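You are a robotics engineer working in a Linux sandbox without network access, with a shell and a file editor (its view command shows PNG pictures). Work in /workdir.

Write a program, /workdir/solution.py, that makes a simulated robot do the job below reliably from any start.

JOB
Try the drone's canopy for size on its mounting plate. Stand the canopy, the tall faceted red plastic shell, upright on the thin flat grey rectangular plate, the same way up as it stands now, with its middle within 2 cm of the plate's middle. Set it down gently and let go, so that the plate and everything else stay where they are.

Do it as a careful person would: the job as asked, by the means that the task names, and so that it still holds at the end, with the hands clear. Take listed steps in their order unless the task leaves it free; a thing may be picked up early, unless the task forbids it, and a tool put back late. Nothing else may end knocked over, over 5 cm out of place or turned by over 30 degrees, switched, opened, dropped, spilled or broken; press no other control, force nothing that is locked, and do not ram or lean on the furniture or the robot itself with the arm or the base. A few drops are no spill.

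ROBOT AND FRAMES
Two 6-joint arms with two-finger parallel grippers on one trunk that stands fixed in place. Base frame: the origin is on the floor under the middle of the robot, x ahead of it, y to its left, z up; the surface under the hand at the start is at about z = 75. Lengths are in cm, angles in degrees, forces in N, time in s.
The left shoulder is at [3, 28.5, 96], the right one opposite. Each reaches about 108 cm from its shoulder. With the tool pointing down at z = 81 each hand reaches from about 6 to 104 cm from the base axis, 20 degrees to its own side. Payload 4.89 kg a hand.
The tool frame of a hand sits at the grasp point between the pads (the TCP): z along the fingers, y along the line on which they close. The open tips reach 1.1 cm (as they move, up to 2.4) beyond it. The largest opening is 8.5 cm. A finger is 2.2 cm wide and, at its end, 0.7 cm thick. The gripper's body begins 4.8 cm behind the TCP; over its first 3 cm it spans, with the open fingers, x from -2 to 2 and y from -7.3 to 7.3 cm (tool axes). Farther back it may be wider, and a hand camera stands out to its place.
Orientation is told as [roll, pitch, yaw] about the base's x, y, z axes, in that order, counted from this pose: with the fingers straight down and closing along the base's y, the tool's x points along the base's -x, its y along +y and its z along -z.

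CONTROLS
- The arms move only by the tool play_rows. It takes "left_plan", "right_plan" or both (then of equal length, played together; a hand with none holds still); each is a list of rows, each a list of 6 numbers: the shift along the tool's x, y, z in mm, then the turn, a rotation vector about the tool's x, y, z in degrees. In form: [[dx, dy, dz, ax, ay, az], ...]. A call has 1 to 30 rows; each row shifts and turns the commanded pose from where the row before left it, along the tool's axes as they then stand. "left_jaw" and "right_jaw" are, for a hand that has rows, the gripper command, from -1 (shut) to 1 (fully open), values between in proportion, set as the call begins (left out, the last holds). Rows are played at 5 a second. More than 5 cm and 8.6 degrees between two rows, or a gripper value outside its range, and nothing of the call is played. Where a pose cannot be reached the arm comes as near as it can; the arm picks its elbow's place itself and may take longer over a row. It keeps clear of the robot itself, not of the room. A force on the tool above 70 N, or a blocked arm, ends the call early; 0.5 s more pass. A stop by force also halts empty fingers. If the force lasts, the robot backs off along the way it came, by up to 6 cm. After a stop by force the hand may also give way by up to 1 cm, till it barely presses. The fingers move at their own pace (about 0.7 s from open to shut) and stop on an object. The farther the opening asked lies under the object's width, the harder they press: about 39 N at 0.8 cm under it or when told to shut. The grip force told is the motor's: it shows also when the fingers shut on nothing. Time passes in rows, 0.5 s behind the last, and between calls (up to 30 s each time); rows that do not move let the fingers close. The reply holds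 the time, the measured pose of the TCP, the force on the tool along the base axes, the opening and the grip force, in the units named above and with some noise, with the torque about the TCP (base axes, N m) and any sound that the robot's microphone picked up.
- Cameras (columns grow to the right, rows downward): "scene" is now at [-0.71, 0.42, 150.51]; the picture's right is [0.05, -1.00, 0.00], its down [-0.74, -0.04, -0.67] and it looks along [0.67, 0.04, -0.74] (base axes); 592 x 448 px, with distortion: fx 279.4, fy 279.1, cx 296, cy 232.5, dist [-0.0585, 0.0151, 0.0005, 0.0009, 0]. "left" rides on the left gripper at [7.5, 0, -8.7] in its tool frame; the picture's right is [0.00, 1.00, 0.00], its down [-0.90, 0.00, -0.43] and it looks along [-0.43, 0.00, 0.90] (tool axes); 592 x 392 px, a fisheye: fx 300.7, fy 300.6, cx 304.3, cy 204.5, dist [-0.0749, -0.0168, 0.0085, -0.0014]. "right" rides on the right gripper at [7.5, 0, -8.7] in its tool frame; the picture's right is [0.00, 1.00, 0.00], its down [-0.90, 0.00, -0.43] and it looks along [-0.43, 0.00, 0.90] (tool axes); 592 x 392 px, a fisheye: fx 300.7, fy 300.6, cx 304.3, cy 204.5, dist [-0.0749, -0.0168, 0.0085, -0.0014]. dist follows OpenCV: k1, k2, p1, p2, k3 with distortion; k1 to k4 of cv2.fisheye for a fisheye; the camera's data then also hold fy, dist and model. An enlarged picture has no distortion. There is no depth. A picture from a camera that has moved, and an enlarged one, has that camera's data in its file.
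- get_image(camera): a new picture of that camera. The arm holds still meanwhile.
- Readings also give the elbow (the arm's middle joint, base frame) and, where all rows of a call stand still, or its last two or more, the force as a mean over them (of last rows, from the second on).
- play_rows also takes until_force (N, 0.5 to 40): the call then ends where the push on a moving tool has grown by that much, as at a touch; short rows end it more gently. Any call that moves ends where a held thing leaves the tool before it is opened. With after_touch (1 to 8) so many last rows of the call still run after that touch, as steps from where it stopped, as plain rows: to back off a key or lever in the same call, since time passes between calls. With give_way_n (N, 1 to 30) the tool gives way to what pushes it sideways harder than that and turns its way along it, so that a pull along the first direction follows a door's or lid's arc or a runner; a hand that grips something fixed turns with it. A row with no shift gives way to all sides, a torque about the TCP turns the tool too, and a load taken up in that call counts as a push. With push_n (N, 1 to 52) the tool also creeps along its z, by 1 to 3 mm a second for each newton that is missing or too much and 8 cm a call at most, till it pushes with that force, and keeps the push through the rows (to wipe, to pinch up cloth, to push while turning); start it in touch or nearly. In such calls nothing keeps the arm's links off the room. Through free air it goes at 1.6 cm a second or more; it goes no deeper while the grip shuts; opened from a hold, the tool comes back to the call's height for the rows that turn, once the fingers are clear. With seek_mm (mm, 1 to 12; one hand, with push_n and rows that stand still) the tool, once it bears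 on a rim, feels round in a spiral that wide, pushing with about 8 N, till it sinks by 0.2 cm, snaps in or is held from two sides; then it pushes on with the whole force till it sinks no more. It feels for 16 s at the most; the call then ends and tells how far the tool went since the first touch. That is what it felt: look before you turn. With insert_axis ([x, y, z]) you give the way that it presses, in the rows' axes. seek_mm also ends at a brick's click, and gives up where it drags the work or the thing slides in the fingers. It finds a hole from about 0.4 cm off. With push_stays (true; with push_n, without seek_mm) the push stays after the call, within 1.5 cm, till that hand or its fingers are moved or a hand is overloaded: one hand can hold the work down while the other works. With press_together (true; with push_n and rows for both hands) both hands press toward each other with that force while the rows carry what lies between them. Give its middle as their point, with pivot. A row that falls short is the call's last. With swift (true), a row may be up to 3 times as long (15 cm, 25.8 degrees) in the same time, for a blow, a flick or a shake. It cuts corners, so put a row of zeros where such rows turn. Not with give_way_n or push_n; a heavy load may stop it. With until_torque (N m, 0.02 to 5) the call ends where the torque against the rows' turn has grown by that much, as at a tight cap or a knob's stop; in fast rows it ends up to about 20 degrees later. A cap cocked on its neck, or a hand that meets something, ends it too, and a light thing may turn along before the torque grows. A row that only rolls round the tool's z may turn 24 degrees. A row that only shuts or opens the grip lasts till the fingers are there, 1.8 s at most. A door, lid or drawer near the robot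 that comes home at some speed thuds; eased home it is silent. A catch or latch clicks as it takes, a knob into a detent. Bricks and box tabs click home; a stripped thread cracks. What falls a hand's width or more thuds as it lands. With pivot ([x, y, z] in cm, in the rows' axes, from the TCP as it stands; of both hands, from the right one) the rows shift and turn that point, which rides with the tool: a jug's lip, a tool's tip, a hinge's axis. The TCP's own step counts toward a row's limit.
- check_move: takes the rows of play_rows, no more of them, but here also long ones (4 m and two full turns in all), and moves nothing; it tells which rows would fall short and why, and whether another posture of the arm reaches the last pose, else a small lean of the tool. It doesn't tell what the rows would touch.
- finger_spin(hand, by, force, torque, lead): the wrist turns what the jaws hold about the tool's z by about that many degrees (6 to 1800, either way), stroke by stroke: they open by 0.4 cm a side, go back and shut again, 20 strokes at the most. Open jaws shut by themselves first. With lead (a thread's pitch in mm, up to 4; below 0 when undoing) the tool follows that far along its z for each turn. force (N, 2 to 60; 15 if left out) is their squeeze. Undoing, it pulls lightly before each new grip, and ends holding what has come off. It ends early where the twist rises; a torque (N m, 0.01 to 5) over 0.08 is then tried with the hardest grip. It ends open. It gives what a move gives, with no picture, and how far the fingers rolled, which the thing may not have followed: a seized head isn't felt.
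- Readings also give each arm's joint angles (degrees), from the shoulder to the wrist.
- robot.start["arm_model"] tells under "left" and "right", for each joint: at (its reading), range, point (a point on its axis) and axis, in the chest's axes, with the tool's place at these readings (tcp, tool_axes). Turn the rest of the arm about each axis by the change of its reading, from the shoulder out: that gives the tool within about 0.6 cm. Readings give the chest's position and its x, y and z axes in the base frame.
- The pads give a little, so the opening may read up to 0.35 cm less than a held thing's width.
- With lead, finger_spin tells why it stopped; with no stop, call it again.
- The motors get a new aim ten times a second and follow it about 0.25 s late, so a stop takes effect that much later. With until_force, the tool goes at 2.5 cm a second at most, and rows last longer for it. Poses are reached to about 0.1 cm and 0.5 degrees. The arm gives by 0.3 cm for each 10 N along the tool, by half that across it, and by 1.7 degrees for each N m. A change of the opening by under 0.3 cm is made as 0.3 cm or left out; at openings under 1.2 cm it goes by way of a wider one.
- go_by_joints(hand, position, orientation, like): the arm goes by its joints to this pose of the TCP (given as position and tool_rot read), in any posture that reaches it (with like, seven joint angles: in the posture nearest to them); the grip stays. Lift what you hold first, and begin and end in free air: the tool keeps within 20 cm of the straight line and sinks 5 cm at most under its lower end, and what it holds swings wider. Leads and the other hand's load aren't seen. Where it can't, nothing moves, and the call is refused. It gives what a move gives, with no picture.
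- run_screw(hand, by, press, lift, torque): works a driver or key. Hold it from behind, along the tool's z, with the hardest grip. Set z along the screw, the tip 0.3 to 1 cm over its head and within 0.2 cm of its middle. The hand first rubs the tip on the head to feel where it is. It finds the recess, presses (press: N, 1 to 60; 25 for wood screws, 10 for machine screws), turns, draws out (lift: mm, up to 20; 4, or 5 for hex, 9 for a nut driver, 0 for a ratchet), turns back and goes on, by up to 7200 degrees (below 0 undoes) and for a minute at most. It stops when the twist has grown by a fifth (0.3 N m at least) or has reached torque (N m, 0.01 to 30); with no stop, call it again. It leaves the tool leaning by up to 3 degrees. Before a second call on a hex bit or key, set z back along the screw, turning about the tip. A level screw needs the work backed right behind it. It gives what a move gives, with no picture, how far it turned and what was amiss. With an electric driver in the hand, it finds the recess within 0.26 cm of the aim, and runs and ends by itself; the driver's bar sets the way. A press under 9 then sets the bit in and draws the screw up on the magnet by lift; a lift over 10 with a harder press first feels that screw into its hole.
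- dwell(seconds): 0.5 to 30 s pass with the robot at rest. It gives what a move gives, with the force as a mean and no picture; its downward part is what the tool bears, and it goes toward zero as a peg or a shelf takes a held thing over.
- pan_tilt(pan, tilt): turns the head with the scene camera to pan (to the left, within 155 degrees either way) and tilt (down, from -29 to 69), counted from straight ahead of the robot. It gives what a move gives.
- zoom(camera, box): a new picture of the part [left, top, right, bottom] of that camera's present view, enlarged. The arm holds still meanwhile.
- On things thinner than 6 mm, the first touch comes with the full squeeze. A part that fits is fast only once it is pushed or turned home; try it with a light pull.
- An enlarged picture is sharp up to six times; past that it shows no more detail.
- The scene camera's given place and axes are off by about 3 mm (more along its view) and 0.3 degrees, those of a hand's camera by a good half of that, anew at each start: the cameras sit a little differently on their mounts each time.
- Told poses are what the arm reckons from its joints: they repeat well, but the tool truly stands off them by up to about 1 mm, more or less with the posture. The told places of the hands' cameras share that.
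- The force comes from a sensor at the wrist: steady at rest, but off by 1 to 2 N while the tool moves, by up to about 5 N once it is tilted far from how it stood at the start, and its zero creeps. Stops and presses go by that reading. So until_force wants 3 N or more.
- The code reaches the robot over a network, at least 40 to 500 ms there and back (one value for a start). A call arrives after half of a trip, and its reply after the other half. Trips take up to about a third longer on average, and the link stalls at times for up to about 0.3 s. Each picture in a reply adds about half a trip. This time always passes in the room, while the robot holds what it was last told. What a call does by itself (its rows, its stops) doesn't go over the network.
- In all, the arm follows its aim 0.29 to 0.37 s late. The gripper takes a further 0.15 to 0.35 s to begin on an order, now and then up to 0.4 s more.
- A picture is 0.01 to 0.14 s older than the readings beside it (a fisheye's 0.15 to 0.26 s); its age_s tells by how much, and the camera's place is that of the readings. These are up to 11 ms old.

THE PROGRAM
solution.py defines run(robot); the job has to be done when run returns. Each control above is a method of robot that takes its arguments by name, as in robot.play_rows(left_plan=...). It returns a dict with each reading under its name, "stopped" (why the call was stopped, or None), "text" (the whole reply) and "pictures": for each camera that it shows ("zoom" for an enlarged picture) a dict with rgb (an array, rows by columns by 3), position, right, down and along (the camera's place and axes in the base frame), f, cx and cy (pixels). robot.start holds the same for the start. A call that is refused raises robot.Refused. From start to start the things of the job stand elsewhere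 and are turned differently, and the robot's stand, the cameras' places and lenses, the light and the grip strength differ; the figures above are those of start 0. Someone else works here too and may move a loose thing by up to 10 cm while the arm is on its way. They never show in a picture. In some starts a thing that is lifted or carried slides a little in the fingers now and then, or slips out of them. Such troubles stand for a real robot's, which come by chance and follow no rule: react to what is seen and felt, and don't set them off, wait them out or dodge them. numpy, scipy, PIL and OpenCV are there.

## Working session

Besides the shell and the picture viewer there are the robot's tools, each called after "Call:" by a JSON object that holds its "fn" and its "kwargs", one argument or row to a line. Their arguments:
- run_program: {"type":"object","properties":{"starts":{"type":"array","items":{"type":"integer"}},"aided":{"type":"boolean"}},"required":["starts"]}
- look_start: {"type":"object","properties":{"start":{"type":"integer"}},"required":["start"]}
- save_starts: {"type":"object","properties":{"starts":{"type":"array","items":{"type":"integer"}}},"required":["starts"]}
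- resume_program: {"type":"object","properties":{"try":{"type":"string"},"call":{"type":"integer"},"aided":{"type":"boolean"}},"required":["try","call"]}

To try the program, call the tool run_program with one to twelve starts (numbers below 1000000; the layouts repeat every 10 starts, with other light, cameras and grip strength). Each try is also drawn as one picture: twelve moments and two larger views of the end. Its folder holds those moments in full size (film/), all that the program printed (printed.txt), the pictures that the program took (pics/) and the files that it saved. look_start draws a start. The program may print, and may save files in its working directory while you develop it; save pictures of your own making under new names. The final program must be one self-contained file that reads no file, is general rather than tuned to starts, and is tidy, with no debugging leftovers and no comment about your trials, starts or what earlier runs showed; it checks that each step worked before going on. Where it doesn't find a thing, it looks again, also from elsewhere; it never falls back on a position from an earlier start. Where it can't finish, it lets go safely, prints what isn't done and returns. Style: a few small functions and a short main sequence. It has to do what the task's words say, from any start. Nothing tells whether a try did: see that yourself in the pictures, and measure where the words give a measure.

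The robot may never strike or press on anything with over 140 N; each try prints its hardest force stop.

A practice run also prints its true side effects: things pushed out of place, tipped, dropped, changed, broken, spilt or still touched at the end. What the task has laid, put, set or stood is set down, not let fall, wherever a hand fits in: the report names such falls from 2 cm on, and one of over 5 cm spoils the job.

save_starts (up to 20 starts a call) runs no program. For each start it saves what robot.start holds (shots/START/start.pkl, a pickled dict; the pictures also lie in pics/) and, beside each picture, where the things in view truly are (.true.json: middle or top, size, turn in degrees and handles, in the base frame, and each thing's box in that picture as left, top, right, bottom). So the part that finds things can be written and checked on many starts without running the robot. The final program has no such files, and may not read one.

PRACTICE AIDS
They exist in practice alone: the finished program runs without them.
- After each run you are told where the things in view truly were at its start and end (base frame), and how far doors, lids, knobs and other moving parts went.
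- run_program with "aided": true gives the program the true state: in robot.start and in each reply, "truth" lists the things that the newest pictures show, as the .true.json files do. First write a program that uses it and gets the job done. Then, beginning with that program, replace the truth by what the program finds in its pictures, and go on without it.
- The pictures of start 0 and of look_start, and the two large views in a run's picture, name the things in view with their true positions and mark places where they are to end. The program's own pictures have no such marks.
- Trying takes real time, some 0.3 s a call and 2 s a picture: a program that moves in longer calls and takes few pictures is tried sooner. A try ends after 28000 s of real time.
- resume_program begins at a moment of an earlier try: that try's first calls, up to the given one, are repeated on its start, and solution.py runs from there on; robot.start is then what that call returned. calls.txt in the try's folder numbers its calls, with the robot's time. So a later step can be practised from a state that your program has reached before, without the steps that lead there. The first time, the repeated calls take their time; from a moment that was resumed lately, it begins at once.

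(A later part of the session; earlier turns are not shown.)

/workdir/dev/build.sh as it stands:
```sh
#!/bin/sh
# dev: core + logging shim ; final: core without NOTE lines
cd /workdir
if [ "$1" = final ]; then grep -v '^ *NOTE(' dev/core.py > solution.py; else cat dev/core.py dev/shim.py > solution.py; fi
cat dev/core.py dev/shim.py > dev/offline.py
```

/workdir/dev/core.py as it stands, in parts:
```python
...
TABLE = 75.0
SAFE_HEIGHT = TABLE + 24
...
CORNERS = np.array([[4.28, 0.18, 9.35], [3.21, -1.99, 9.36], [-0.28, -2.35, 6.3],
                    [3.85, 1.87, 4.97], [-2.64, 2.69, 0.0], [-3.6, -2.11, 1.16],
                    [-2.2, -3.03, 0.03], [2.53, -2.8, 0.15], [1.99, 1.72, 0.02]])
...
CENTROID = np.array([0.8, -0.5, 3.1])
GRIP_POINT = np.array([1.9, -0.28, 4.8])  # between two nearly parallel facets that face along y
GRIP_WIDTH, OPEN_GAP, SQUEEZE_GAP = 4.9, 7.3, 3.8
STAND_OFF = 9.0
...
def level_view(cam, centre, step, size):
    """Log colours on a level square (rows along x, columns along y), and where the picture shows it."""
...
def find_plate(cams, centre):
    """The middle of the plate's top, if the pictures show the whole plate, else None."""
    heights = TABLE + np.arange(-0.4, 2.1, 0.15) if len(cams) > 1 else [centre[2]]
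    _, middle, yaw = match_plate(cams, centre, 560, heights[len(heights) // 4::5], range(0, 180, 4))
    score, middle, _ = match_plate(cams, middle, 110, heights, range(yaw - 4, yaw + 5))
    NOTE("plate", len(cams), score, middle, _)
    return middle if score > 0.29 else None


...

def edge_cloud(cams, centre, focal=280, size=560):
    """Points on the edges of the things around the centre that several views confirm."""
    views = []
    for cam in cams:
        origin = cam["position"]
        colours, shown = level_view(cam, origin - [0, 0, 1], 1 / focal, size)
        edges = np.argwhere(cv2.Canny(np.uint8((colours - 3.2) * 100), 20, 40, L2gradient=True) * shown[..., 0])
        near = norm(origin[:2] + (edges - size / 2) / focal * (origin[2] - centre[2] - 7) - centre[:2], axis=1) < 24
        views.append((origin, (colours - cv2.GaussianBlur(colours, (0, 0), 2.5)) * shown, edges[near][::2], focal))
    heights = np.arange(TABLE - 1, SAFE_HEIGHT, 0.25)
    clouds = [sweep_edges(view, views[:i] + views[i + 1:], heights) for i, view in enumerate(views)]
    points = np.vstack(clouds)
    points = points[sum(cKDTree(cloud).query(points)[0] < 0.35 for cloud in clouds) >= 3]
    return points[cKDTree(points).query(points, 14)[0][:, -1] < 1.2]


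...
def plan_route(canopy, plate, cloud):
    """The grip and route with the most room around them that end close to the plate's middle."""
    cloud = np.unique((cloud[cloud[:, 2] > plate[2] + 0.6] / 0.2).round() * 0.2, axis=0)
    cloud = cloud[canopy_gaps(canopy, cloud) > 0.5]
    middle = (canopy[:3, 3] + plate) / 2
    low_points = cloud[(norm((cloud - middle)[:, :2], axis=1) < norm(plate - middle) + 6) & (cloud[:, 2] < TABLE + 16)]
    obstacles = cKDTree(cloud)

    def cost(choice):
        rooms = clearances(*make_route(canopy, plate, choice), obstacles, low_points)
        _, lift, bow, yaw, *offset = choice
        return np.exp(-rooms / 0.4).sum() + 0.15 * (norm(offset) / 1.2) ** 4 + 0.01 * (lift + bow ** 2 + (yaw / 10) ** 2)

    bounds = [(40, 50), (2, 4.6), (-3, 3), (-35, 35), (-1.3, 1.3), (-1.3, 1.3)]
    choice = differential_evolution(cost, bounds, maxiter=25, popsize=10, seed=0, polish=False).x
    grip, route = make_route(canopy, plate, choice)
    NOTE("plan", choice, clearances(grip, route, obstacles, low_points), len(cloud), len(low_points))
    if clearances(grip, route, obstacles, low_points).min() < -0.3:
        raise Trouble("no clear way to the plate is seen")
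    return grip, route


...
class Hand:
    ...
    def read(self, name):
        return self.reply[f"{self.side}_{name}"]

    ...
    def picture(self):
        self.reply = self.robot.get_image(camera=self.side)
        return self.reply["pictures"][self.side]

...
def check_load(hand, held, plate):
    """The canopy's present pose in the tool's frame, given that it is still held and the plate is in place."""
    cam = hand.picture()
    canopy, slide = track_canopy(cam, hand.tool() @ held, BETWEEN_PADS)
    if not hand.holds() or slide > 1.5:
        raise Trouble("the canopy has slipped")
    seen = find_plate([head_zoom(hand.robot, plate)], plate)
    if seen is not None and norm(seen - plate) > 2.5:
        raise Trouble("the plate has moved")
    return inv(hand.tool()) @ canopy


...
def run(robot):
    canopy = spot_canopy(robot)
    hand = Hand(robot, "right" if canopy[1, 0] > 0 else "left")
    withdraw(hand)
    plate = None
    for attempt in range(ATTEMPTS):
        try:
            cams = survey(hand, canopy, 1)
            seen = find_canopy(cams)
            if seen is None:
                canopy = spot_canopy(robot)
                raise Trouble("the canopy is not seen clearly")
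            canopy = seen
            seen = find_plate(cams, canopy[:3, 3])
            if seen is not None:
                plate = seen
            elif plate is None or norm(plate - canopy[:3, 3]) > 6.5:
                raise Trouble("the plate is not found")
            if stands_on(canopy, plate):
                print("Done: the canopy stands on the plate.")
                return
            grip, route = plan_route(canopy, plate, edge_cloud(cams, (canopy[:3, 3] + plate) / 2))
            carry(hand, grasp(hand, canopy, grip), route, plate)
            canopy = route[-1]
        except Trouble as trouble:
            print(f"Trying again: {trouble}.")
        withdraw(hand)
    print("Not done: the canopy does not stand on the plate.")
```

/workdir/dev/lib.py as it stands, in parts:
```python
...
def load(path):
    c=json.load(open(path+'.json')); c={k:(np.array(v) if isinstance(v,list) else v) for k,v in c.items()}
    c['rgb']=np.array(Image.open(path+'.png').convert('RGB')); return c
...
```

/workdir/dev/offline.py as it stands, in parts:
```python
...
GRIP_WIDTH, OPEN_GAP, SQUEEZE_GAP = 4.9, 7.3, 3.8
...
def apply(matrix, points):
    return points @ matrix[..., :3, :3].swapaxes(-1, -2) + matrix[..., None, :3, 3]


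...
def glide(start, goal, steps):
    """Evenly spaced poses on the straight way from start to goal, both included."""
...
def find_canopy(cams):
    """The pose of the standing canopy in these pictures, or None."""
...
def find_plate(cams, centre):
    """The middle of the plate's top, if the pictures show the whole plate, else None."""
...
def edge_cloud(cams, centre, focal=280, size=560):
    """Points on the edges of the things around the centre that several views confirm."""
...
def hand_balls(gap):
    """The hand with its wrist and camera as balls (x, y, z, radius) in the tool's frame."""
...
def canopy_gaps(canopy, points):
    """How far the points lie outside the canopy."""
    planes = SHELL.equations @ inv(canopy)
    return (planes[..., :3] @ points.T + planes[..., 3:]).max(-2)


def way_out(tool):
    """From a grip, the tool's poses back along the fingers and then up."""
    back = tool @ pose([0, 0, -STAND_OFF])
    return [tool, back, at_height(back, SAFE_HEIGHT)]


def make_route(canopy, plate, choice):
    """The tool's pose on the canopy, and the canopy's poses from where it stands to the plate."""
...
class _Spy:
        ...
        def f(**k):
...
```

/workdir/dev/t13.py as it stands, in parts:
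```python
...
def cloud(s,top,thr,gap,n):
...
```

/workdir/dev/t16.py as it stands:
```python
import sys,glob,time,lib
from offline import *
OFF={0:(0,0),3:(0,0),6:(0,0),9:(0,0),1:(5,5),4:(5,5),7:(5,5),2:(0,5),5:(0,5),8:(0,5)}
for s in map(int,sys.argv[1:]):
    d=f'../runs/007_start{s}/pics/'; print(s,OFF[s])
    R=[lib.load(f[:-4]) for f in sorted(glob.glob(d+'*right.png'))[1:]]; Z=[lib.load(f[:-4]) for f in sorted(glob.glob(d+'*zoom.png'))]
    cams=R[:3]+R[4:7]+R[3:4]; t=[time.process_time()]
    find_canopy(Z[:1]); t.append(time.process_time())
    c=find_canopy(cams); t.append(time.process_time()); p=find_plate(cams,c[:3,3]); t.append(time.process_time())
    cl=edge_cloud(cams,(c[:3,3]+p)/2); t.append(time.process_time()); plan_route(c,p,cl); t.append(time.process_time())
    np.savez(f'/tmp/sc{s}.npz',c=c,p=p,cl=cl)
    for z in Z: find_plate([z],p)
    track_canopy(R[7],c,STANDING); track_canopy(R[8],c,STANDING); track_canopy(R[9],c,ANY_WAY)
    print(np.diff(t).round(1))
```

```bash
cd /workdir/dev; cat > t17.py <<'EOF'
import sys,glob,time,lib
from offline import *
np.set_printoptions(suppress=True,precision=2,linewidth=170)
OFF={0:(0,0),3:(0,0),6:(0,0),9:(0,0),1:(5,5),4:(5,5),7:(5,5),2:(0,5),5:(0,5),8:(0,5)}
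import offline; offline.NOTE=lambda *a:0
for s in map(int,sys.argv[1:]):
    d=f'../runs/007_start{s}/pics/'
    R=[lib.load(f[:-4]) for f in sorted(glob.glob(d+'*right.png'))[1:]]
    cams=R[:3]+R[4:7]+R[3:4]
    c=find_canopy(cams); p=find_plate(cams,c[:3,3]); cl=edge_cloud(cams,(c[:3,3]+p)/2); np.savez(f'/tmp/sc{s}.npz',c=c,p=p,cl=cl)
    g=canopy_gaps(c,cl); k=(g>.5)&(g<2.5)&(cl[:,2]>p[2]+.6); L=apply(inv(c),cl[k]); L=np.c_[L,g[k]]
    L=L[L[:,2]>3.2]; print(s,len(L)); print(L[np.argsort(-L[:,3])][::max(1,len(L)//10)])
EOF
(python3 t17.py 1 2 3 4 > /tmp/a 2>&1 & python3 t17.py 5 6 7 8 > /tmp/b 2>&1; wait); cat /tmp/a /tmp/b
```

```text
1 58
[[ 0.46  0.98  6.28  1.  ]
 [ 1.93  0.77  7.81  0.87]
 [ 0.54  0.61  6.28  0.78]
 [-0.4  -1.9   7.02  0.72]
 [ 1.89  0.59  7.56  0.66]
 [ 0.27 -2.02  7.54  0.61]
 [ 3.1  -2.6   9.1   0.58]
 [ 0.43 -1.84  7.54  0.57]
 [ 2.77 -2.58  9.09  0.55]
 [ 1.81  0.21  7.56  0.54]
 [-0.37 -1.95  6.77  0.52]
 [ 2.45  0.71  7.82  0.51]]
2 13
[[-1.13 -1.13  5.55  0.65]
 [ 3.29 -2.62  9.36  0.63]
 [ 3.3  -2.62  9.36  0.63]
 [ 3.   -2.59  9.35  0.59]
 [ 4.15  1.92  4.12  0.59]
 [-0.98 -1.13  5.55  0.55]
 [ 4.57  0.71  7.13  0.54]
 [ 3.04 -2.3  10.1   0.53]
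 [ 3.57 -2.44  9.36  0.53]
 [ 4.53  0.84  6.88  0.52]
 [ 4.29  1.76  4.62  0.52]
 [ 3.11 -1.69  9.86  0.5 ]
 [ 3.55 -2.43  9.11  0.5 ]]
3 25
[[ 1.41  0.8   7.44  1.  ]
 [ 1.62  0.87  7.44  0.9 ]
 [ 1.92  0.86  7.7   0.85]
 [ 1.75  0.78  7.44  0.77]
 [ 2.    0.77  7.7   0.76]
 [ 1.67  0.83  7.19  0.69]
 [ 2.14  0.77  7.7   0.67]
 [-2.21 -1.66  4.15  0.6 ]
 [ 1.97  0.66  7.45  0.57]
 [-1.69 -1.72  4.9   0.57]
 [-1.93 -1.52  4.4   0.55]
 [-0.93 -0.62  5.16  0.51]
 [ 2.19  0.82  7.45  0.5 ]]
4 11
[[ 4.33  1.8   4.21  0.71]
 [ 4.37  1.71  4.46  0.64]
 [ 3.01 -2.22 10.19  0.64]
 [ 3.16 -0.29  9.44  0.63]
 [ 4.23  1.76  4.21  0.61]
 [ 3.03 -2.25 10.19  0.61]
 [ 4.28  1.86  4.46  0.58]
 [ 4.17  1.8   4.21  0.56]
 [ 3.39 -2.61  8.2   0.53]
 [ 2.29  0.68  7.68  0.52]
 [ 4.2   1.84  4.46  0.51]]
5 6
[[ 3.37 -2.61  9.22  0.61]
 [ 3.57 -2.57  8.97  0.59]
 [ 4.06  1.85  3.93  0.56]
 [-1.66 -0.25  4.12  0.55]
 [ 3.09 -2.55  8.96  0.52]
 [-1.89  0.37  3.36  0.51]]
6 61
[[ 4.22 -2.92  9.08  1.32]
 [ 3.38 -2.83  9.82  0.89]
 [ 1.23  0.03  7.54  0.83]
 [ 1.3  -0.04  7.54  0.76]
 [ 3.17 -0.34  9.56  0.69]
 [ 3.15 -2.66  9.06  0.64]
 [ 1.07 -2.81  7.54  0.6 ]
 [ 1.8  -0.78  8.29  0.55]
 [ 1.58 -2.64  8.55  0.54]
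 [ 1.93 -0.68  8.3   0.51]
 [ 4.52  0.95  6.82  0.5 ]]
7 36
[[ 0.96 -0.43  9.13  1.79]
 [ 0.9  -0.24  8.88  1.74]
 [ 1.06 -0.42  8.88  1.56]
 [ 1.1  -0.19  8.63  1.48]
 [ 1.3  -0.27  8.63  1.32]
 [ 0.81  0.99  6.11  0.68]
 [ 0.8   0.88  6.11  0.64]
 [ 0.88  0.91  6.11  0.6 ]
 [ 4.54  0.74  6.68  0.57]
 [ 1.23  0.98  6.37  0.55]
 [ 2.04 -2.23  9.17  0.54]
 [ 3.29 -0.34  9.42  0.52]]
8 17
[[ 4.35  1.93  4.38  0.68]
 [ 4.21  2.02  4.13  0.65]
 [ 4.63  0.52  7.39  0.58]
 [ 3.09 -2.13 10.14  0.57]
 [ 4.14  1.93  4.13  0.57]
 [ 3.09 -2.15 10.14  0.57]
 [ 3.08 -2.19 10.14  0.56]
 [ 4.42  1.67  5.13  0.56]
 [ 4.32  1.84  4.63  0.56]
 [ 4.57  0.69  7.14  0.54]
 [ 2.9  -2.07  9.89  0.54]
 [ 4.3   1.84  4.63  0.53]
 [ 2.25  0.73  7.62  0.53]
 [ 4.18  1.85  4.38  0.51]
 [ 1.99  0.99  7.12  0.51]
 [ 4.56  0.59  7.39  0.5 ]
 [ 4.06  2.02  4.13  0.5 ]]
```

```bash
cd /workdir/dev; python3 - <<'EOF'
s=open('core.py').read()
old=s[s.index('def edge_cloud'):s.index('    heights = np.arange(TABLE - 1, SAFE_HEIGHT')]
new='''def edge_cloud(cams, canopy, focal=280, size=560):
    """Points on the edges of the things around the canopy that several views confirm."""
    views = []
    for cam in cams:
        origin = cam["position"]
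        colours, shown = level_view(cam, origin - [0, 0, 1], 1 / focal, size)
        rays = apply(canopy, CENTROID + 1.12 * (CORNERS - CENTROID)) - origin
        outline = cv2.convexHull(np.int32(size / 2 - focal * rays[:, 1::-1] / rays[:, 2:]))
        edges = cv2.Canny(np.uint8((colours - 3.2) * 100), 20, 40, L2gradient=True) * shown[..., 0]
        edges = np.argwhere(cv2.fillConvexPoly(edges, outline, 0))[::2]
        views.append((origin, (colours - cv2.GaussianBlur(colours, (0, 0), 2.5)) * shown, edges, focal))
'''
s=s.replace(old,new).replace("edge_cloud(cams, (canopy[:3, 3] + plate) / 2)","edge_cloud(cams, canopy)")
open('core.py','w').write(s)
EOF
./build.sh; sed -i 's/edge_cloud(cams,(c\[:3,3\]+p)\/2)/edge_cloud(cams,c)/' t16.py t17.py
(python3 t16.py 1 2 3 4 > /tmp/a 2>&1 & python3 t16.py 5 6 7 8 > /tmp/b 2>&1; wait); cat /tmp/a /tmp/b | grep -v '^find\|^track' | awk '/^plate 1/{printf "%s ", $3; next} {print}'
```

```text
1 (5, 5)
plate 7 0.46 [93.03 -5.28 75.65] 36
plan [40.05  3.24  0.13 13.44 -1.17  0.78] [0.28 0.51 0.28 0.51 0.25 2.32 0.38 1.39 0.24 0.94] 9296 1953
0.49 0.45 0.23 0.12 [ 0.5  4.2  3.6 21.2 12.2]
2 (0, 5)
plate 7 0.42 [87.71 -5.18 75.8 ] 35
plan [40.29  3.84  0.47 19.31 -1.17  0.44] [ 0.67  0.74  1.11  0.76  0.87  3.    0.46  1.69 -0.04  1.18] 4970 1235
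0.49 0.42 0.26 0.23 [ 0.4  4.2  3.9 13.6 11.5]
3 (0, 0)
plate 7 0.46 [ 87.85 -10.15  75.8 ] 36
plan [42.16  3.61  0.93 19.43 -1.27  0.6 ] [0.67 0.96 0.97 0.99 0.97 3.33 0.47 1.47 0.25 1.05] 9401 1777
0.49 0.40 0.17 0.18 [ 0.4  4.1  3.4 16.7 17.2]
4 (5, 5)
plate 7 0.43 [92.73 -5.09 75.65] 36
plan [41.99  3.63  1.07 19.12 -1.21  0.57] [0.65 0.93 0.96 0.93 0.96 3.56 0.56 1.44 0.23 1.05] 6916 1477
0.48 0.49 0.18 0.15 [ 0.4  3.7  3.6 13.3 12.4]
5 (0, 5)
plate 7 0.43 [87.42 -5.04 75.65] 36
plan [41.82  3.58  0.93 19.06 -1.17  0.63] [0.72 0.97 0.91 0.97 0.91 3.36 0.51 1.58 0.19 1.  ] 5872 1236
0.49 0.39 0.20 0.22 [ 0.5  4.1  3.6 15.5  9.2]
6 (0, 0)
plate 7 0.44 [87.78 -9.97 76.1 ] 36
plan [40.12  2.6  -2.75 22.9  -1.24  0.48] [ 0.29  0.21  0.29  0.21  0.11  0.76  0.22  1.27 -0.08  1.2 ] 7636 1619
0.46 0.41 0.23 0.31 [ 0.4  4.   3.6 18.8 18.4]
7 (5, 5)
plate 7 0.44 [92.77 -5.31 75.2 ] 36
plan [40.15  3.65 -0.15  2.85 -0.73  1.27] [0.7  0.9  0.97 0.97 0.78 1.53 0.39 1.08 0.19 0.57] 6671 1698
0.43 0.36 0.24 0.12 [ 0.4  3.6  3.1 19.  15. ]
8 (0, 5)
plate 7 0.46 [88.04 -5.2  75.65] 36
plan [43.71  3.65  0.78 -2.09 -0.81  1.11] [0.73 1.03 1.01 1.1  0.99 1.84 0.28 0.93 0.2  0.66] 8857 1685
0.49 0.43 0.25 0.23 [ 0.4  3.8  3.8 18.1 17.7]
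```

```bash
cd /workdir/dev; cat /tmp/a /tmp/b | grep '^find_canopy.* 7 \|^plate 1 0.[123]\|^track'; cat > t18.py <<'EOF'
from offline import *
np.set_printoptions(suppress=True,precision=2,linewidth=170)
OFF={0:(0,0),3:(0,0),6:(0,0),9:(0,0),1:(5,5),4:(5,5),7:(5,5),2:(0,5),5:(0,5),8:(0,5)}
for s in range(1,9):
    d=np.load(f'/tmp/sc{s}.npz'); c,p,cl=d['c'],d['p'],d['cl']; o=np.r_[OFF[s],0]
    cl=cl[cl[:,2]>p[2]+.6]; cl=cl[canopy_gaps(c,cl)>.5]; T=cKDTree(cl)
    grip,route=make_route(c,p,[42,3.6,1,19,-1.2,.6])
    tool,back,above=way_out(c@grip); tools=np.vstack([glide(tool,back,7),glide(back,above,9)]); B=hand_balls(OPEN_GAP)
    dd,ii=T.query(apply(tools,B[:,:3])); dd=dd-B[:,3]; i,j=np.unravel_index(dd.argmin(),dd.shape)
    g=canopy_gaps(glide(route[0],route[1],6),cl).min(0); k=g.argmin()
    print(s,round(dd.min(),2),i,B[j],cl[ii[i,j]]-o,'| lift',round(g[k],2),cl[k]-o)
EOF
python3 t18.py
```

```text
find_canopy 0.95 7 [101.39  -3.53  74.98] [ 0.3  1.1 45.1]
plate 1 0.23 [93.06  4.57 75.65] 131
plate 1 0.12 [63.3   3.26 75.65] 168
track 0.99 [101.39  -3.55  74.98] [ 0.3  1.1 45.4] 0.04
track 0.86 [101.39  -3.54  74.98] [ 0.3  1.1 45.5] 0.04
track 0.92 [101.41  -3.52  75.17] [ 0.2  0.2 45. ] 0.30
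find_canopy 0.91 7 [96.08 -3.43 75.19] [-0.   0.8 44.7]
plate 1 0.26 [82.29  8.39 75.8 ] 123
plate 1 0.23 [82.29  8.38 75.8 ] 123
track 0.99 [96.09 -3.45 75.19] [-0.   0.8 44.7] 0.03
track 0.98 [96.03 -3.46 75.19] [-0.   0.8 44.8] 0.07
track 0.93 [96.12 -3.42 75.27] [-0.  -0.1 44.9] 0.20
find_canopy 0.96 7 [96.22 -8.4  75.33] [ 0.1  0.8 44.9]
plate 1 0.17 [76.49  7.7  75.8 ] 12
plate 1 0.18 [68.1  -6.14 75.8 ] 90
track 0.98 [96.15 -8.5  75.33] [ 0.1  0.8 45.1] 0.14
track 0.98 [96.18 -8.56 75.33] [ 0.1  0.8 45.2] 0.19
track 0.90 [96.25 -8.53 75.38] [ 0.1  0.1 44.8] 0.24
find_canopy 0.95 7 [101.1   -3.34  75.11] [ 0.   0.9 45.2]
plate 1 0.18 [100.8   -8.11  75.65] 124
plate 1 0.15 [108.37 -15.67  75.65] 11
track 0.99 [101.11  -3.42  75.11] [ 0.1  0.9 45.3] 0.09
track 0.98 [101.03  -3.49  75.11] [ 0.   0.9 45. ] 0.18
track 0.96 [101.14  -3.39  75.18] [ 0.  -0.2 44.8] 0.26
find_canopy 0.91 7 [95.78 -3.28 75.11] [ 0.6  0.8 45.3]
plate 1 0.39 [87.23 -5.32 75.65] 37
plate 1 0.20 [89.76  7.81 75.65] 131
plate 1 0.22 [75.98 13.51 75.65] 4
track 0.99 [95.84 -3.46 75.11] [ 0.6  0.8 45.6] 0.20
track 0.99 [95.84 -3.52 75.11] [ 0.6  0.8 45.6] 0.26
track 0.95 [95.9  -3.48 75.16] [ 0.3 -0.  45.4] 0.28
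find_canopy 0.95 7 [96.15 -8.21 75.48] [ 0.1  0.6 45. ]
plate 1 0.23 [105.95   9.76  76.1 ] 120
plate 1 0.31 [105.86   9.71  76.1 ] 119
track 0.95 [96.02 -8.32 75.48] [ 0.1  0.6 45. ] 0.16
track 0.95 [95.96 -8.34 75.48] [ 0.1  0.6 44.8] 0.24
track 0.97 [96.1  -8.26 75.45] [-0.3 -0.5 44.3] 0.28
find_canopy 0.93 7 [101.06  -3.62  74.89] [ 0.6  1.  45.7]
plate 1 0.36 [92.23 -4.2  75.2 ] 39
plate 1 0.24 [ 87.45 -22.4   75.2 ] 165
plate 1 0.12 [ 99.26 -36.41  75.2 ] 88
track 0.96 [101.18  -3.61  74.89] [ 0.6  1.  45.7] 0.12
track 0.97 [101.2   -3.66  74.89] [ 0.6  1.  45.7] 0.15
track 0.93 [101.24  -3.65  74.97] [ 0.1  0.4 45.3] 0.22
find_canopy 0.95 7 [96.4  -3.45 75.14] [ 0.2  0.4 45.3]
plate 1 0.25 [86.75 11.91 75.65] 124
plate 1 0.23 [106.59  -5.73  75.65] 10
track 0.99 [96.35 -3.52 75.14] [ 0.2  0.4 44.9] 0.12
track 1.00 [96.38 -3.57 75.14] [ 0.2  0.4 45. ] 0.15
track 0.94 [96.46 -3.57 75.1 ] [ 0.3  0.  44.9] 0.21
1 0.17 0 [ 0.    5.05 -2.4   1.4 ] [101.06 -12.71  80.25] | lift 0.26 [100.33  -8.29  84.  ]
2 -0.03 0 [ 0.    5.05 -2.4   1.4 ] [100.08 -12.85  80.75] | lift 0.76 [ 92.51 -10.46  76.75]
3 0.21 0 [ 0.    5.05 -2.4   1.4 ] [100.46 -12.69  80.5 ] | lift 0.74 [ 93.94 -11.93  76.5 ]
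4 0.15 0 [ 0.    5.05 -2.4   1.4 ] [100.36 -12.8   80.5 ] | lift 0.63 [ 93.76 -11.88  76.5 ]
5 0.12 0 [ 0.    5.05 -2.4   1.4 ] [ 99.94 -12.82  80.5 ] | lift 0.66 [ 92.42 -10.38  76.75]
6 -0.19 0 [ 0.    5.05 -2.4   1.4 ] [100.   -12.33  81.  ] | lift 0.24 [99.47 -8.68 84.  ]
7 0.01 0 [ 0.    5.05 -2.4   1.4 ] [100.05 -13.15  80.5 ] | lift 0.69 [ 92.62 -10.67  76.5 ]
8 0.22 0 [ 0.    5.05 -2.4   1.4 ] [101.29 -12.67  80.5 ] | lift 0.74 [ 92.96 -10.59  76.75]
```

```bash
cd /workdir/dev; python3 - <<'EOF'
s=open('core.py').read()
s=s.replace("4.9, 7.3, 3.8","4.9, 6.7, 3.8")
s=s.replace("cloud[cloud[:, 2] > plate[2] + 0.6]","cloud[cloud[:, 2] > plate[2] + 0.7]")
s=s.replace("cloud = cloud[canopy_gaps(canopy, cloud) > 0.5]","cloud = cloud[canopy_gaps(canopy, cloud) > np.interp(cloud[:, 2] - canopy[2, 3], [2, 9], [0.5, 1.9])]")
s=s.replace("return middle if score > 0.29 else None","return middle + [0, 0, 0.2] if score > 0.32 else None")
s=s.replace("if seen is not None and norm(seen - plate) > 2.5:","if seen is not None and 2.5 < norm(seen - plate) < 12:")
open('core.py','w').write(s)
EOF
./build.sh; cat > t19.py <<'EOF'
from offline import *
for s in map(int,__import__('sys').argv[1:]):
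    d=np.load(f'/tmp/sc{s}.npz'); plan_route(d['c'],d['p']+[0,0,.2],d['cl'])
EOF
(python3 t19.py 1 2 3 4 > /tmp/a 2>&1 & python3 t19.py 5 6 7 8 > /tmp/b 2>&1; wait); cat /tmp/a /tmp/b
```

```text
plan [45.83  4.14  1.38 11.12 -1.2   0.65] [0.74 0.94 1.16 0.96 1.1  3.07 0.38 1.54 0.25 1.14] 8770 1751
plan [40.14  3.81  0.45 18.47 -1.21  0.5 ] [0.66 0.75 1.12 0.76 0.84 2.91 0.51 1.76 0.11 1.43] 4573 1093
plan [42.88  3.8   1.06 15.32 -1.26  0.51] [0.81 0.92 1.16 0.92 1.05 3.24 0.46 1.61 0.35 1.15] 8827 1580
plan [41.91  3.58  0.29 24.39 -1.23  0.36] [0.76 0.96 0.91 0.96 0.89 3.21 0.51 1.66 0.41 1.47] 6537 1346
plan [42.19  3.62  0.76 22.15 -1.25  0.45] [0.71 0.98 0.95 0.98 0.92 3.48 0.5  1.78 0.35 1.31] 5466 1110
plan [40.11  3.76  1.21 14.05 -1.24  0.53] [1.08 0.55 1.06 0.75 0.98 3.15 0.27 1.47 0.03 1.12] 6702 1236
plan [40.59  3.86  0.36 18.92 -1.24  0.44] [0.74 0.88 1.18 0.88 0.78 3.06 0.3  1.14 0.31 1.1 ] 6129 1464
plan [43.7   3.58  0.72 -1.34 -0.78  1.19] [0.75 1.03 0.94 1.16 0.94 1.86 0.31 1.1  0.4  0.86] 8382 1531
```

Call:
{"fn": "run_program", "kwargs": {
  "starts": [0,7],
  "aided": true
}}

```text
start 0: the program crashed; ended at 20 s after 8 calls; force stops 0; side effects: none; picture: runs/009_start0/film.png
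truly, at the start (base frame, cm): red printed canopy middle [96.2, -8.4, 79.7], turned -90.0 degrees; grey mounting plate middle [87.9, -10.2, 75.6], turned -142.0 degrees; motor bell middle [63.6, 32.1, 92.5], turned to 0.0 degrees (shut 0.0, open 360.0); iron cord middle [60.0, -36.3, 75.4]; motor bell middle [63.6, -2.0, 92.5], turned to 0.0 degrees (shut 0.0, open 360.0); soldering station power button middle [75.7, -51.2, 81.4], slid to -0.0 (shut 0.0, open 0.2); spare radio receiver middle [62.0, 0.6, 76.3], turned -63.0 degrees; temperature dial middle [74.9, -50.4, 77.6], turned to -60.0 degrees (shut -60.0, open 60.0); red battery lead middle [71.7, 16.4, 78.5]; black battery lead middle [71.5, 16.7, 78.3]; soldering station middle [81.6, -48.0, 79.4], turned -90.0 degrees; long-nose pliers middle [64.5, 29.4, 75.9], turned -85.0 degrees; flight battery's amber socket middle [71.2, 21.0, 76.6], turned -28.0 degrees; quadcopter's amber plug middle [71.8, 22.2, 76.7], turned -28.0 degrees; pliers handle middle [66.2, 31.0, 75.9], turned to -0.0 degrees (shut 0.0, open 35.0); black power lead middle [72.7, 24.8, 78.1]
truly, at the end (base frame, cm): red printed canopy middle [96.2, -8.4, 79.7], turned -90.0 degrees; grey mounting plate middle [87.9, -10.2, 75.6], turned -142.0 degrees; red propeller nut middle [96.4, -2.0, 94.7], turned -90.0 degrees; motor bell middle [63.6, 32.1, 92.5], turned to 0.0 degrees (shut 0.0, open 360.0); motor bell middle [96.4, -2.0, 92.5], turned to 0.0 degrees (shut 0.0, open 360.0); tail light button middle [92.5, -18.4, 78.7], slid to -0.0 (shut 0.0, open 0.2); red propeller nut middle [63.6, -2.0, 94.7], turned -90.0 degrees; motor bell middle [63.6, -2.0, 92.5], turned to 0.0 degrees (shut 0.0, open 360.0); blue painter's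 tape middle [94.6, -21.0, 80.0], turned -98.0 degrees; red tail light middle [91.5, -15.1, 77.4], turned -100.0 degrees; spare radio receiver middle [62.0, 0.6, 76.3], turned -63.0 degrees; long steel screw middle [84.6, -7.0, 75.7], turned -50.0 degrees; soldering iron middle [77.0, -13.8, 76.3], turned -136.0 degrees; long steel screw middle [85.1, -6.1, 75.7], turned -47.0 degrees; long steel screw middle [85.1, -5.3, 75.7], turned -44.0 degrees; long steel screw middle [85.3, -4.7, 75.7], turned -45.0 degrees
truly, parts that move: motor bell turns from 0 (shut) to 360 (open) degrees: 0 at the start, 0 to 0 on the way, 0 at the end; motor bell turns from 0 (shut) to 360 (open) degrees: 0 at the start, 0 to 0 on the way, 0 at the end; soldering station power button slides from 0 (shut) to 2 (open) mm: -0 at the start, -0 to -0 on the way, -0 at the end; temperature dial turns from -60 (shut) to 60 (open) degrees: -60 at the start, -60 to -60 on the way, -60 at the end; pliers handle turns from 0 (shut) to 35 (open) degrees: -0 at the start, -0 to -0 on the way, -0 at the end; motor bell turns from 0 (shut) to 360 (open) degrees: 0 at the start, 0 to 0 on the way, 0 at the end; tail light button slides from 0 (shut) to 2 (open) mm: -0 at the start, -0 to -0 on the way, -0 at the end
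Traceback (most recent call last):
  File "solution.py", line 557, in run
    try: _run(_Spy(robot))
         ~~~~^^^^^^^^^^^^^
  File "solution.py", line 504, in run
    cams = survey(hand, canopy, 1)
  File "solution.py", line 425, in survey
    hand.move(frame @ pose(place, turn(180, -35)))
    ~~~~~~~~~^^^^^^^^^^^^^^^^^^^^^^^^^^^^^^^^^^^^^
  File "solution.py", line 392, in move
    stopped = self.feel_to(goal, step, force)
  File "solution.py", line 380, in feel_to
    change = inv(self.tool()) @ goal
                 ~~~~~~~~~^^
  File "solution.py", line 362, in tool
    return pose(self.read("position"), turn(*self.read("tool_rot")) * turn(y=180))
                ~~~~~~~~~^^^^^^^^^^^^
  File "solution.py", line 359, in read
    return self.reply[f"{self.side}_{name}"]
           ~~~~~~~~~~^^^^^^^^^^^^^^^^^^^^^^^
KeyError: 'right_position'

start 7: the program crashed; ended at 22 s after 8 calls; force stops 0; side effects: none; picture: runs/009_start7/film.png
truly, at the start (base frame, cm): red printed canopy middle [101.2, -3.4, 79.7], turned -90.0 degrees; grey mounting plate middle [92.9, -5.2, 75.6], turned -142.0 degrees; motor bell middle [68.6, 37.0, 92.5], turned to 0.0 degrees (shut 0.0, open 360.0); red propeller nut middle [68.6, 3.0, 94.7], turned -90.0 degrees; motor bell middle [68.6, 3.0, 92.5], turned to 0.0 degrees (shut 0.0, open 360.0); spare radio receiver middle [67.0, 5.6, 76.3], turned -63.0 degrees; red battery lead middle [76.7, 21.3, 78.5]; black battery lead middle [76.5, 21.7, 78.3]; flight battery's amber socket middle [76.2, 26.0, 76.6], turned -28.0 degrees; long-nose pliers middle [69.5, 34.4, 75.9], turned -85.0 degrees; quadcopter's amber plug middle [76.8, 27.2, 76.7], turned -28.0 degrees; black power lead middle [77.7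, 29.8, 78.1]; red power lead middle [78.2, 29.4, 78.1]; pliers handle middle [71.2, 36.0, 75.9], turned to -0.0 degrees (shut 0.0, open 35.0); quadcopter middle [85.0, 21.4, 83.9], turned -90.0 degrees; five-wire signal lead middle [65.7, -0.6, 75.7], turned -90.0 degrees
truly, at the end (base frame, cm): red printed canopy middle [101.2, -3.4, 79.7], turned -90.0 degrees; grey mounting plate middle [92.9, -5.2, 75.6], turned -142.0 degrees; red propeller nut middle [101.4, 3.0, 94.7], turned -90.0 degrees; motor bell middle [101.4, 3.0, 92.5], turned to 0.0 degrees (shut 0.0, open 360.0); motor bell middle [68.6, 37.0, 92.5], turned to 0.0 degrees (shut 0.0, open 360.0); red propeller nut middle [68.6, 3.0, 94.7], turned -90.0 degrees; motor bell middle [68.6, 3.0, 92.5], turned to 0.0 degrees (shut 0.0, open 360.0); tail light button middle [97.5, -13.4, 78.7], slid to -0.0 (shut 0.0, open 0.2); blue painter's tape middle [99.6, -16.0, 80.0], turned -98.0 degrees; red tail light middle [96.5, -10.2, 77.4], turned -100.0 degrees; long steel screw middle [89.6, -2.0, 75.7], turned -50.0 degrees; long steel screw middle [90.1, -1.1, 75.7], turned -47.0 degrees; spare radio receiver middle [67.0, 5.6, 76.3], turned -63.0 degrees; long steel screw middle [90.1, -0.4, 75.7], turned -44.0 degrees; soldering iron middle [82.0, -8.8, 76.3], turned -136.0 degrees; long steel screw middle [90.3, 0.3, 75.7], turned -45.0 degrees
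truly, parts that move: motor bell turns from 0 (shut) to 360 (open) degrees: 0 at the start, 0 to 0 on the way, 0 at the end; motor bell turns from 0 (shut) to 360 (open) degrees: 0 at the start, 0 to 0 on the way, 0 at the end; pliers handle turns from 0 (shut) to 35 (open) degrees: -0 at the start, -0 to -0 on the way, -0 at the end; motor bell turns from 0 (shut) to 360 (open) degrees: 0 at the start, 0 to 0 on the way, 0 at the end; tail light button slides from 0 (shut) to 2 (open) mm: -0 at the start, -0 to -0 on the way, -0 at the end
Traceback (most recent call last):
  File "solution.py", line 557, in run
    try: _run(_Spy(robot))
         ~~~~^^^^^^^^^^^^^
  File "solution.py", line 504, in run
    cams = survey(hand, canopy, 1)
  File "solution.py", line 425, in survey
    hand.move(frame @ pose(place, turn(180, -35)))
    ~~~~~~~~~^^^^^^^^^^^^^^^^^^^^^^^^^^^^^^^^^^^^^
  File "solution.py", line 392, in move
    stopped = self.feel_to(goal, step, force)
  File "solution.py", line 380, in feel_to
    change = inv(self.tool()) @ goal
                 ~~~~~~~~~^^
  File "solution.py", line 362, in tool
    return pose(self.read("position"), turn(*self.read("tool_rot")) * turn(y=180))
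                ~~~~~~~~~^^^^^^^^^^^^
  File "solution.py", line 359, in read
    return self.reply[f"{self.side}_{name}"]
           ~~~~~~~~~~^^^^^^^^^^^^^^^^^^^^^^^
KeyError: 'right_position'
```

```bash
cd /workdir/dev; python3 - <<'EOF'
s=open('core.py').read()
s=s.replace('''        self.reply = self.robot.get_image(camera=self.side)
        return self.reply["pictures"][self.side]''','''        return self.robot.get_image(camera=self.side)["pictures"][self.side]''')
open('core.py','w').write(s)
EOF
./build.sh
```

```text
(no output)
```

Call:
{"fn": "run_program", "kwargs": {
  "starts": [0,7],
  "aided": true
}}

```text
start 0: the program ran to its end; ended at 152 s after 59 calls; force stops 0; side effects: none; picture: runs/010_start0/film.png
truly, at the start (base frame, cm): red printed canopy middle [96.2, -8.4, 79.7], turned -90.0 degrees; grey mounting plate middle [87.9, -10.2, 75.6], turned -142.0 degrees; motor bell middle [63.6, 32.1, 92.5], turned to 0.0 degrees (shut 0.0, open 360.0); iron cord middle [60.0, -36.3, 75.4]; motor bell middle [63.6, -2.0, 92.5], turned to 0.0 degrees (shut 0.0, open 360.0); soldering station power button middle [75.7, -51.2, 81.4], slid to -0.0 (shut 0.0, open 0.2); spare radio receiver middle [62.0, 0.6, 76.3], turned -63.0 degrees; temperature dial middle [74.9, -50.4, 77.6], turned to -60.0 degrees (shut -60.0, open 60.0); red battery lead middle [71.7, 16.4, 78.5]; black battery lead middle [71.5, 16.7, 78.3]; soldering station middle [81.6, -48.0, 79.4], turned -90.0 degrees; long-nose pliers middle [64.5, 29.4, 75.9], turned -85.0 degrees; flight battery's amber socket middle [71.2, 21.0, 76.6], turned -28.0 degrees; quadcopter's amber plug middle [71.8, 22.2, 76.7], turned -28.0 degrees; pliers handle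 middle [66.2, 31.0, 75.9], turned to -0.0 degrees (shut 0.0, open 35.0); black power lead middle [72.7, 24.8, 78.1]
truly, at the end (base frame, cm): red printed canopy middle [86.5, -9.5, 80.4], turned -75.0 degrees; grey mounting plate middle [87.9, -10.2, 75.6], turned -142.0 degrees; motor bell middle [63.6, 32.1, 92.5], turned to 0.0 degrees (shut 0.0, open 360.0); red propeller nut middle [96.4, -2.0, 94.7], turned -90.0 degrees; motor bell middle [96.4, -2.0, 92.5], turned to 0.0 degrees (shut 0.0, open 360.0); red propeller nut middle [63.6, -2.0, 94.7], turned -90.0 degrees; tail light button middle [92.5, -18.4, 78.7], slid to -0.0 (shut 0.0, open 0.2); motor bell middle [63.6, -2.0, 92.5], turned to 0.0 degrees (shut 0.0, open 360.0); blue painter's tape middle [94.6, -21.0, 80.0], turned -98.0 degrees; red tail light middle [91.5, -15.1, 77.4], turned -100.0 degrees; spare radio receiver middle [62.0, 0.6, 76.3], turned -63.0 degrees; soldering iron middle [77.0, -13.8, 76.3], turned -136.0 degrees; long steel screw middle [85.1, -6.1, 75.7], turned -47.0 degrees; long steel screw middle [83.5, -5.9, 75.7], turned -80.0 degrees; red battery lead middle [71.7, 16.4, 78.5]; black battery lead middle [71.5, 16.7, 78.3]
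truly, parts that move: motor bell turns from 0 (shut) to 360 (open) degrees: 0 at the start, 0 to 0 on the way, 0 at the end; motor bell turns from 0 (shut) to 360 (open) degrees: 0 at the start, 0 to 0 on the way, 0 at the end; soldering station power button slides from 0 (shut) to 2 (open) mm: -0 at the start, -0 to -0 on the way, -0 at the end; temperature dial turns from -60 (shut) to 60 (open) degrees: -60 at the start, -60 to -60 on the way, -60 at the end; pliers handle turns from 0 (shut) to 35 (open) degrees: -0 at the start, -0 to -0 on the way, -0 at the end; motor bell turns from 0 (shut) to 360 (open) degrees: 0 at the start, 0 to 0 on the way, 0 at the end; tail light button slides from 0 (shut) to 2 (open) mm: -0 at the start, -0 to -0 on the way, -0 at the end; motor bell turns from 0 (shut) to 360 (open) degrees: 0 at the start, 0 to 0 on the way, 0 at the end
Done: the canopy stands on the plate.

start 7: the program ran to its end; ended at 146 s after 59 calls; force stops 0; side effects: none; picture: runs/010_start7/film.png
truly, at the start (base frame, cm): red printed canopy middle [101.2, -3.4, 79.7], turned -90.0 degrees; grey mounting plate middle [92.9, -5.2, 75.6], turned -142.0 degrees; motor bell middle [68.6, 37.0, 92.5], turned to 0.0 degrees (shut 0.0, open 360.0); red propeller nut middle [68.6, 3.0, 94.7], turned -90.0 degrees; motor bell middle [68.6, 3.0, 92.5], turned to 0.0 degrees (shut 0.0, open 360.0); spare radio receiver middle [67.0, 5.6, 76.3], turned -63.0 degrees; red battery lead middle [76.7, 21.3, 78.5]; black battery lead middle [76.5, 21.7, 78.3]; flight battery's amber socket middle [76.2, 26.0, 76.6], turned -28.0 degrees; long-nose pliers middle [69.5, 34.4, 75.9], turned -85.0 degrees; quadcopter's amber plug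 middle [76.8, 27.2, 76.7], turned -28.0 degrees; black power lead middle [77.7, 29.8, 78.1]; red power lead middle [78.2, 29.4, 78.1]; pliers handle middle [71.2, 36.0, 75.9], turned to -0.0 degrees (shut 0.0, open 35.0); quadcopter middle [85.0, 21.4, 83.9], turned -90.0 degrees; five-wire signal lead middle [65.7, -0.6, 75.7], turned -90.0 degrees
truly, at the end (base frame, cm): red printed canopy middle [91.8, -4.1, 80.4], turned -90.0 degrees; grey mounting plate middle [92.9, -5.3, 75.6], turned -141.0 degrees; red propeller nut middle [101.4, 3.0, 94.7], turned -90.0 degrees; motor bell middle [101.4, 3.0, 92.5], turned to 0.0 degrees (shut 0.0, open 360.0); motor bell middle [68.6, 37.0, 92.5], turned to 0.0 degrees (shut 0.0, open 360.0); red propeller nut middle [68.6, 3.0, 94.7], turned -90.0 degrees; tail light button middle [95.6, -13.2, 79.2], slid to -0.0 (shut 0.0, open 0.2); motor bell middle [68.6, 3.0, 92.5], turned to 0.0 degrees (shut 0.0, open 360.0); blue painter's tape middle [99.6, -16.0, 80.0], turned -98.0 degrees; red tail light middle [95.7, -10.1, 77.4], turned -103.0 degrees; soldering iron middle [82.0, -8.8, 76.3], turned -136.0 degrees; spare radio receiver middle [67.0, 5.6, 76.3], turned -63.0 degrees; long steel screw middle [89.6, -1.5, 75.7], turned -60.0 degrees; long steel screw middle [90.1, -1.1, 75.7], turned -47.0 degrees; long steel screw middle [90.1, -0.4, 75.7], turned -44.0 degrees; long steel screw middle [90.3, 0.3, 75.7], turned -45.0 degrees
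truly, parts that move: motor bell turns from 0 (shut) to 360 (open) degrees: 0 at the start, 0 to 0 on the way, 0 at the end; motor bell turns from 0 (shut) to 360 (open) degrees: 0 at the start, 0 to 0 on the way, 0 at the end; pliers handle turns from 0 (shut) to 35 (open) degrees: -0 at the start, -0 to -0 on the way, -0 at the end; motor bell turns from 0 (shut) to 360 (open) degrees: 0 at the start, 0 to 0 on the way, 0 at the end; tail light button slides from 0 (shut) to 2 (open) mm: -0 at the start, -0 to -0 on the way, -0 at the end; motor bell turns from 0 (shut) to 360 (open) degrees: 0 at the start, 0 to 0 on the way, 0 at the end; soldering station power button slides from 0 (shut) to 2 (open) mm: -0 at the start, -0 to -0 on the way, -0 at the end
Done: the canopy stands on the plate.
```

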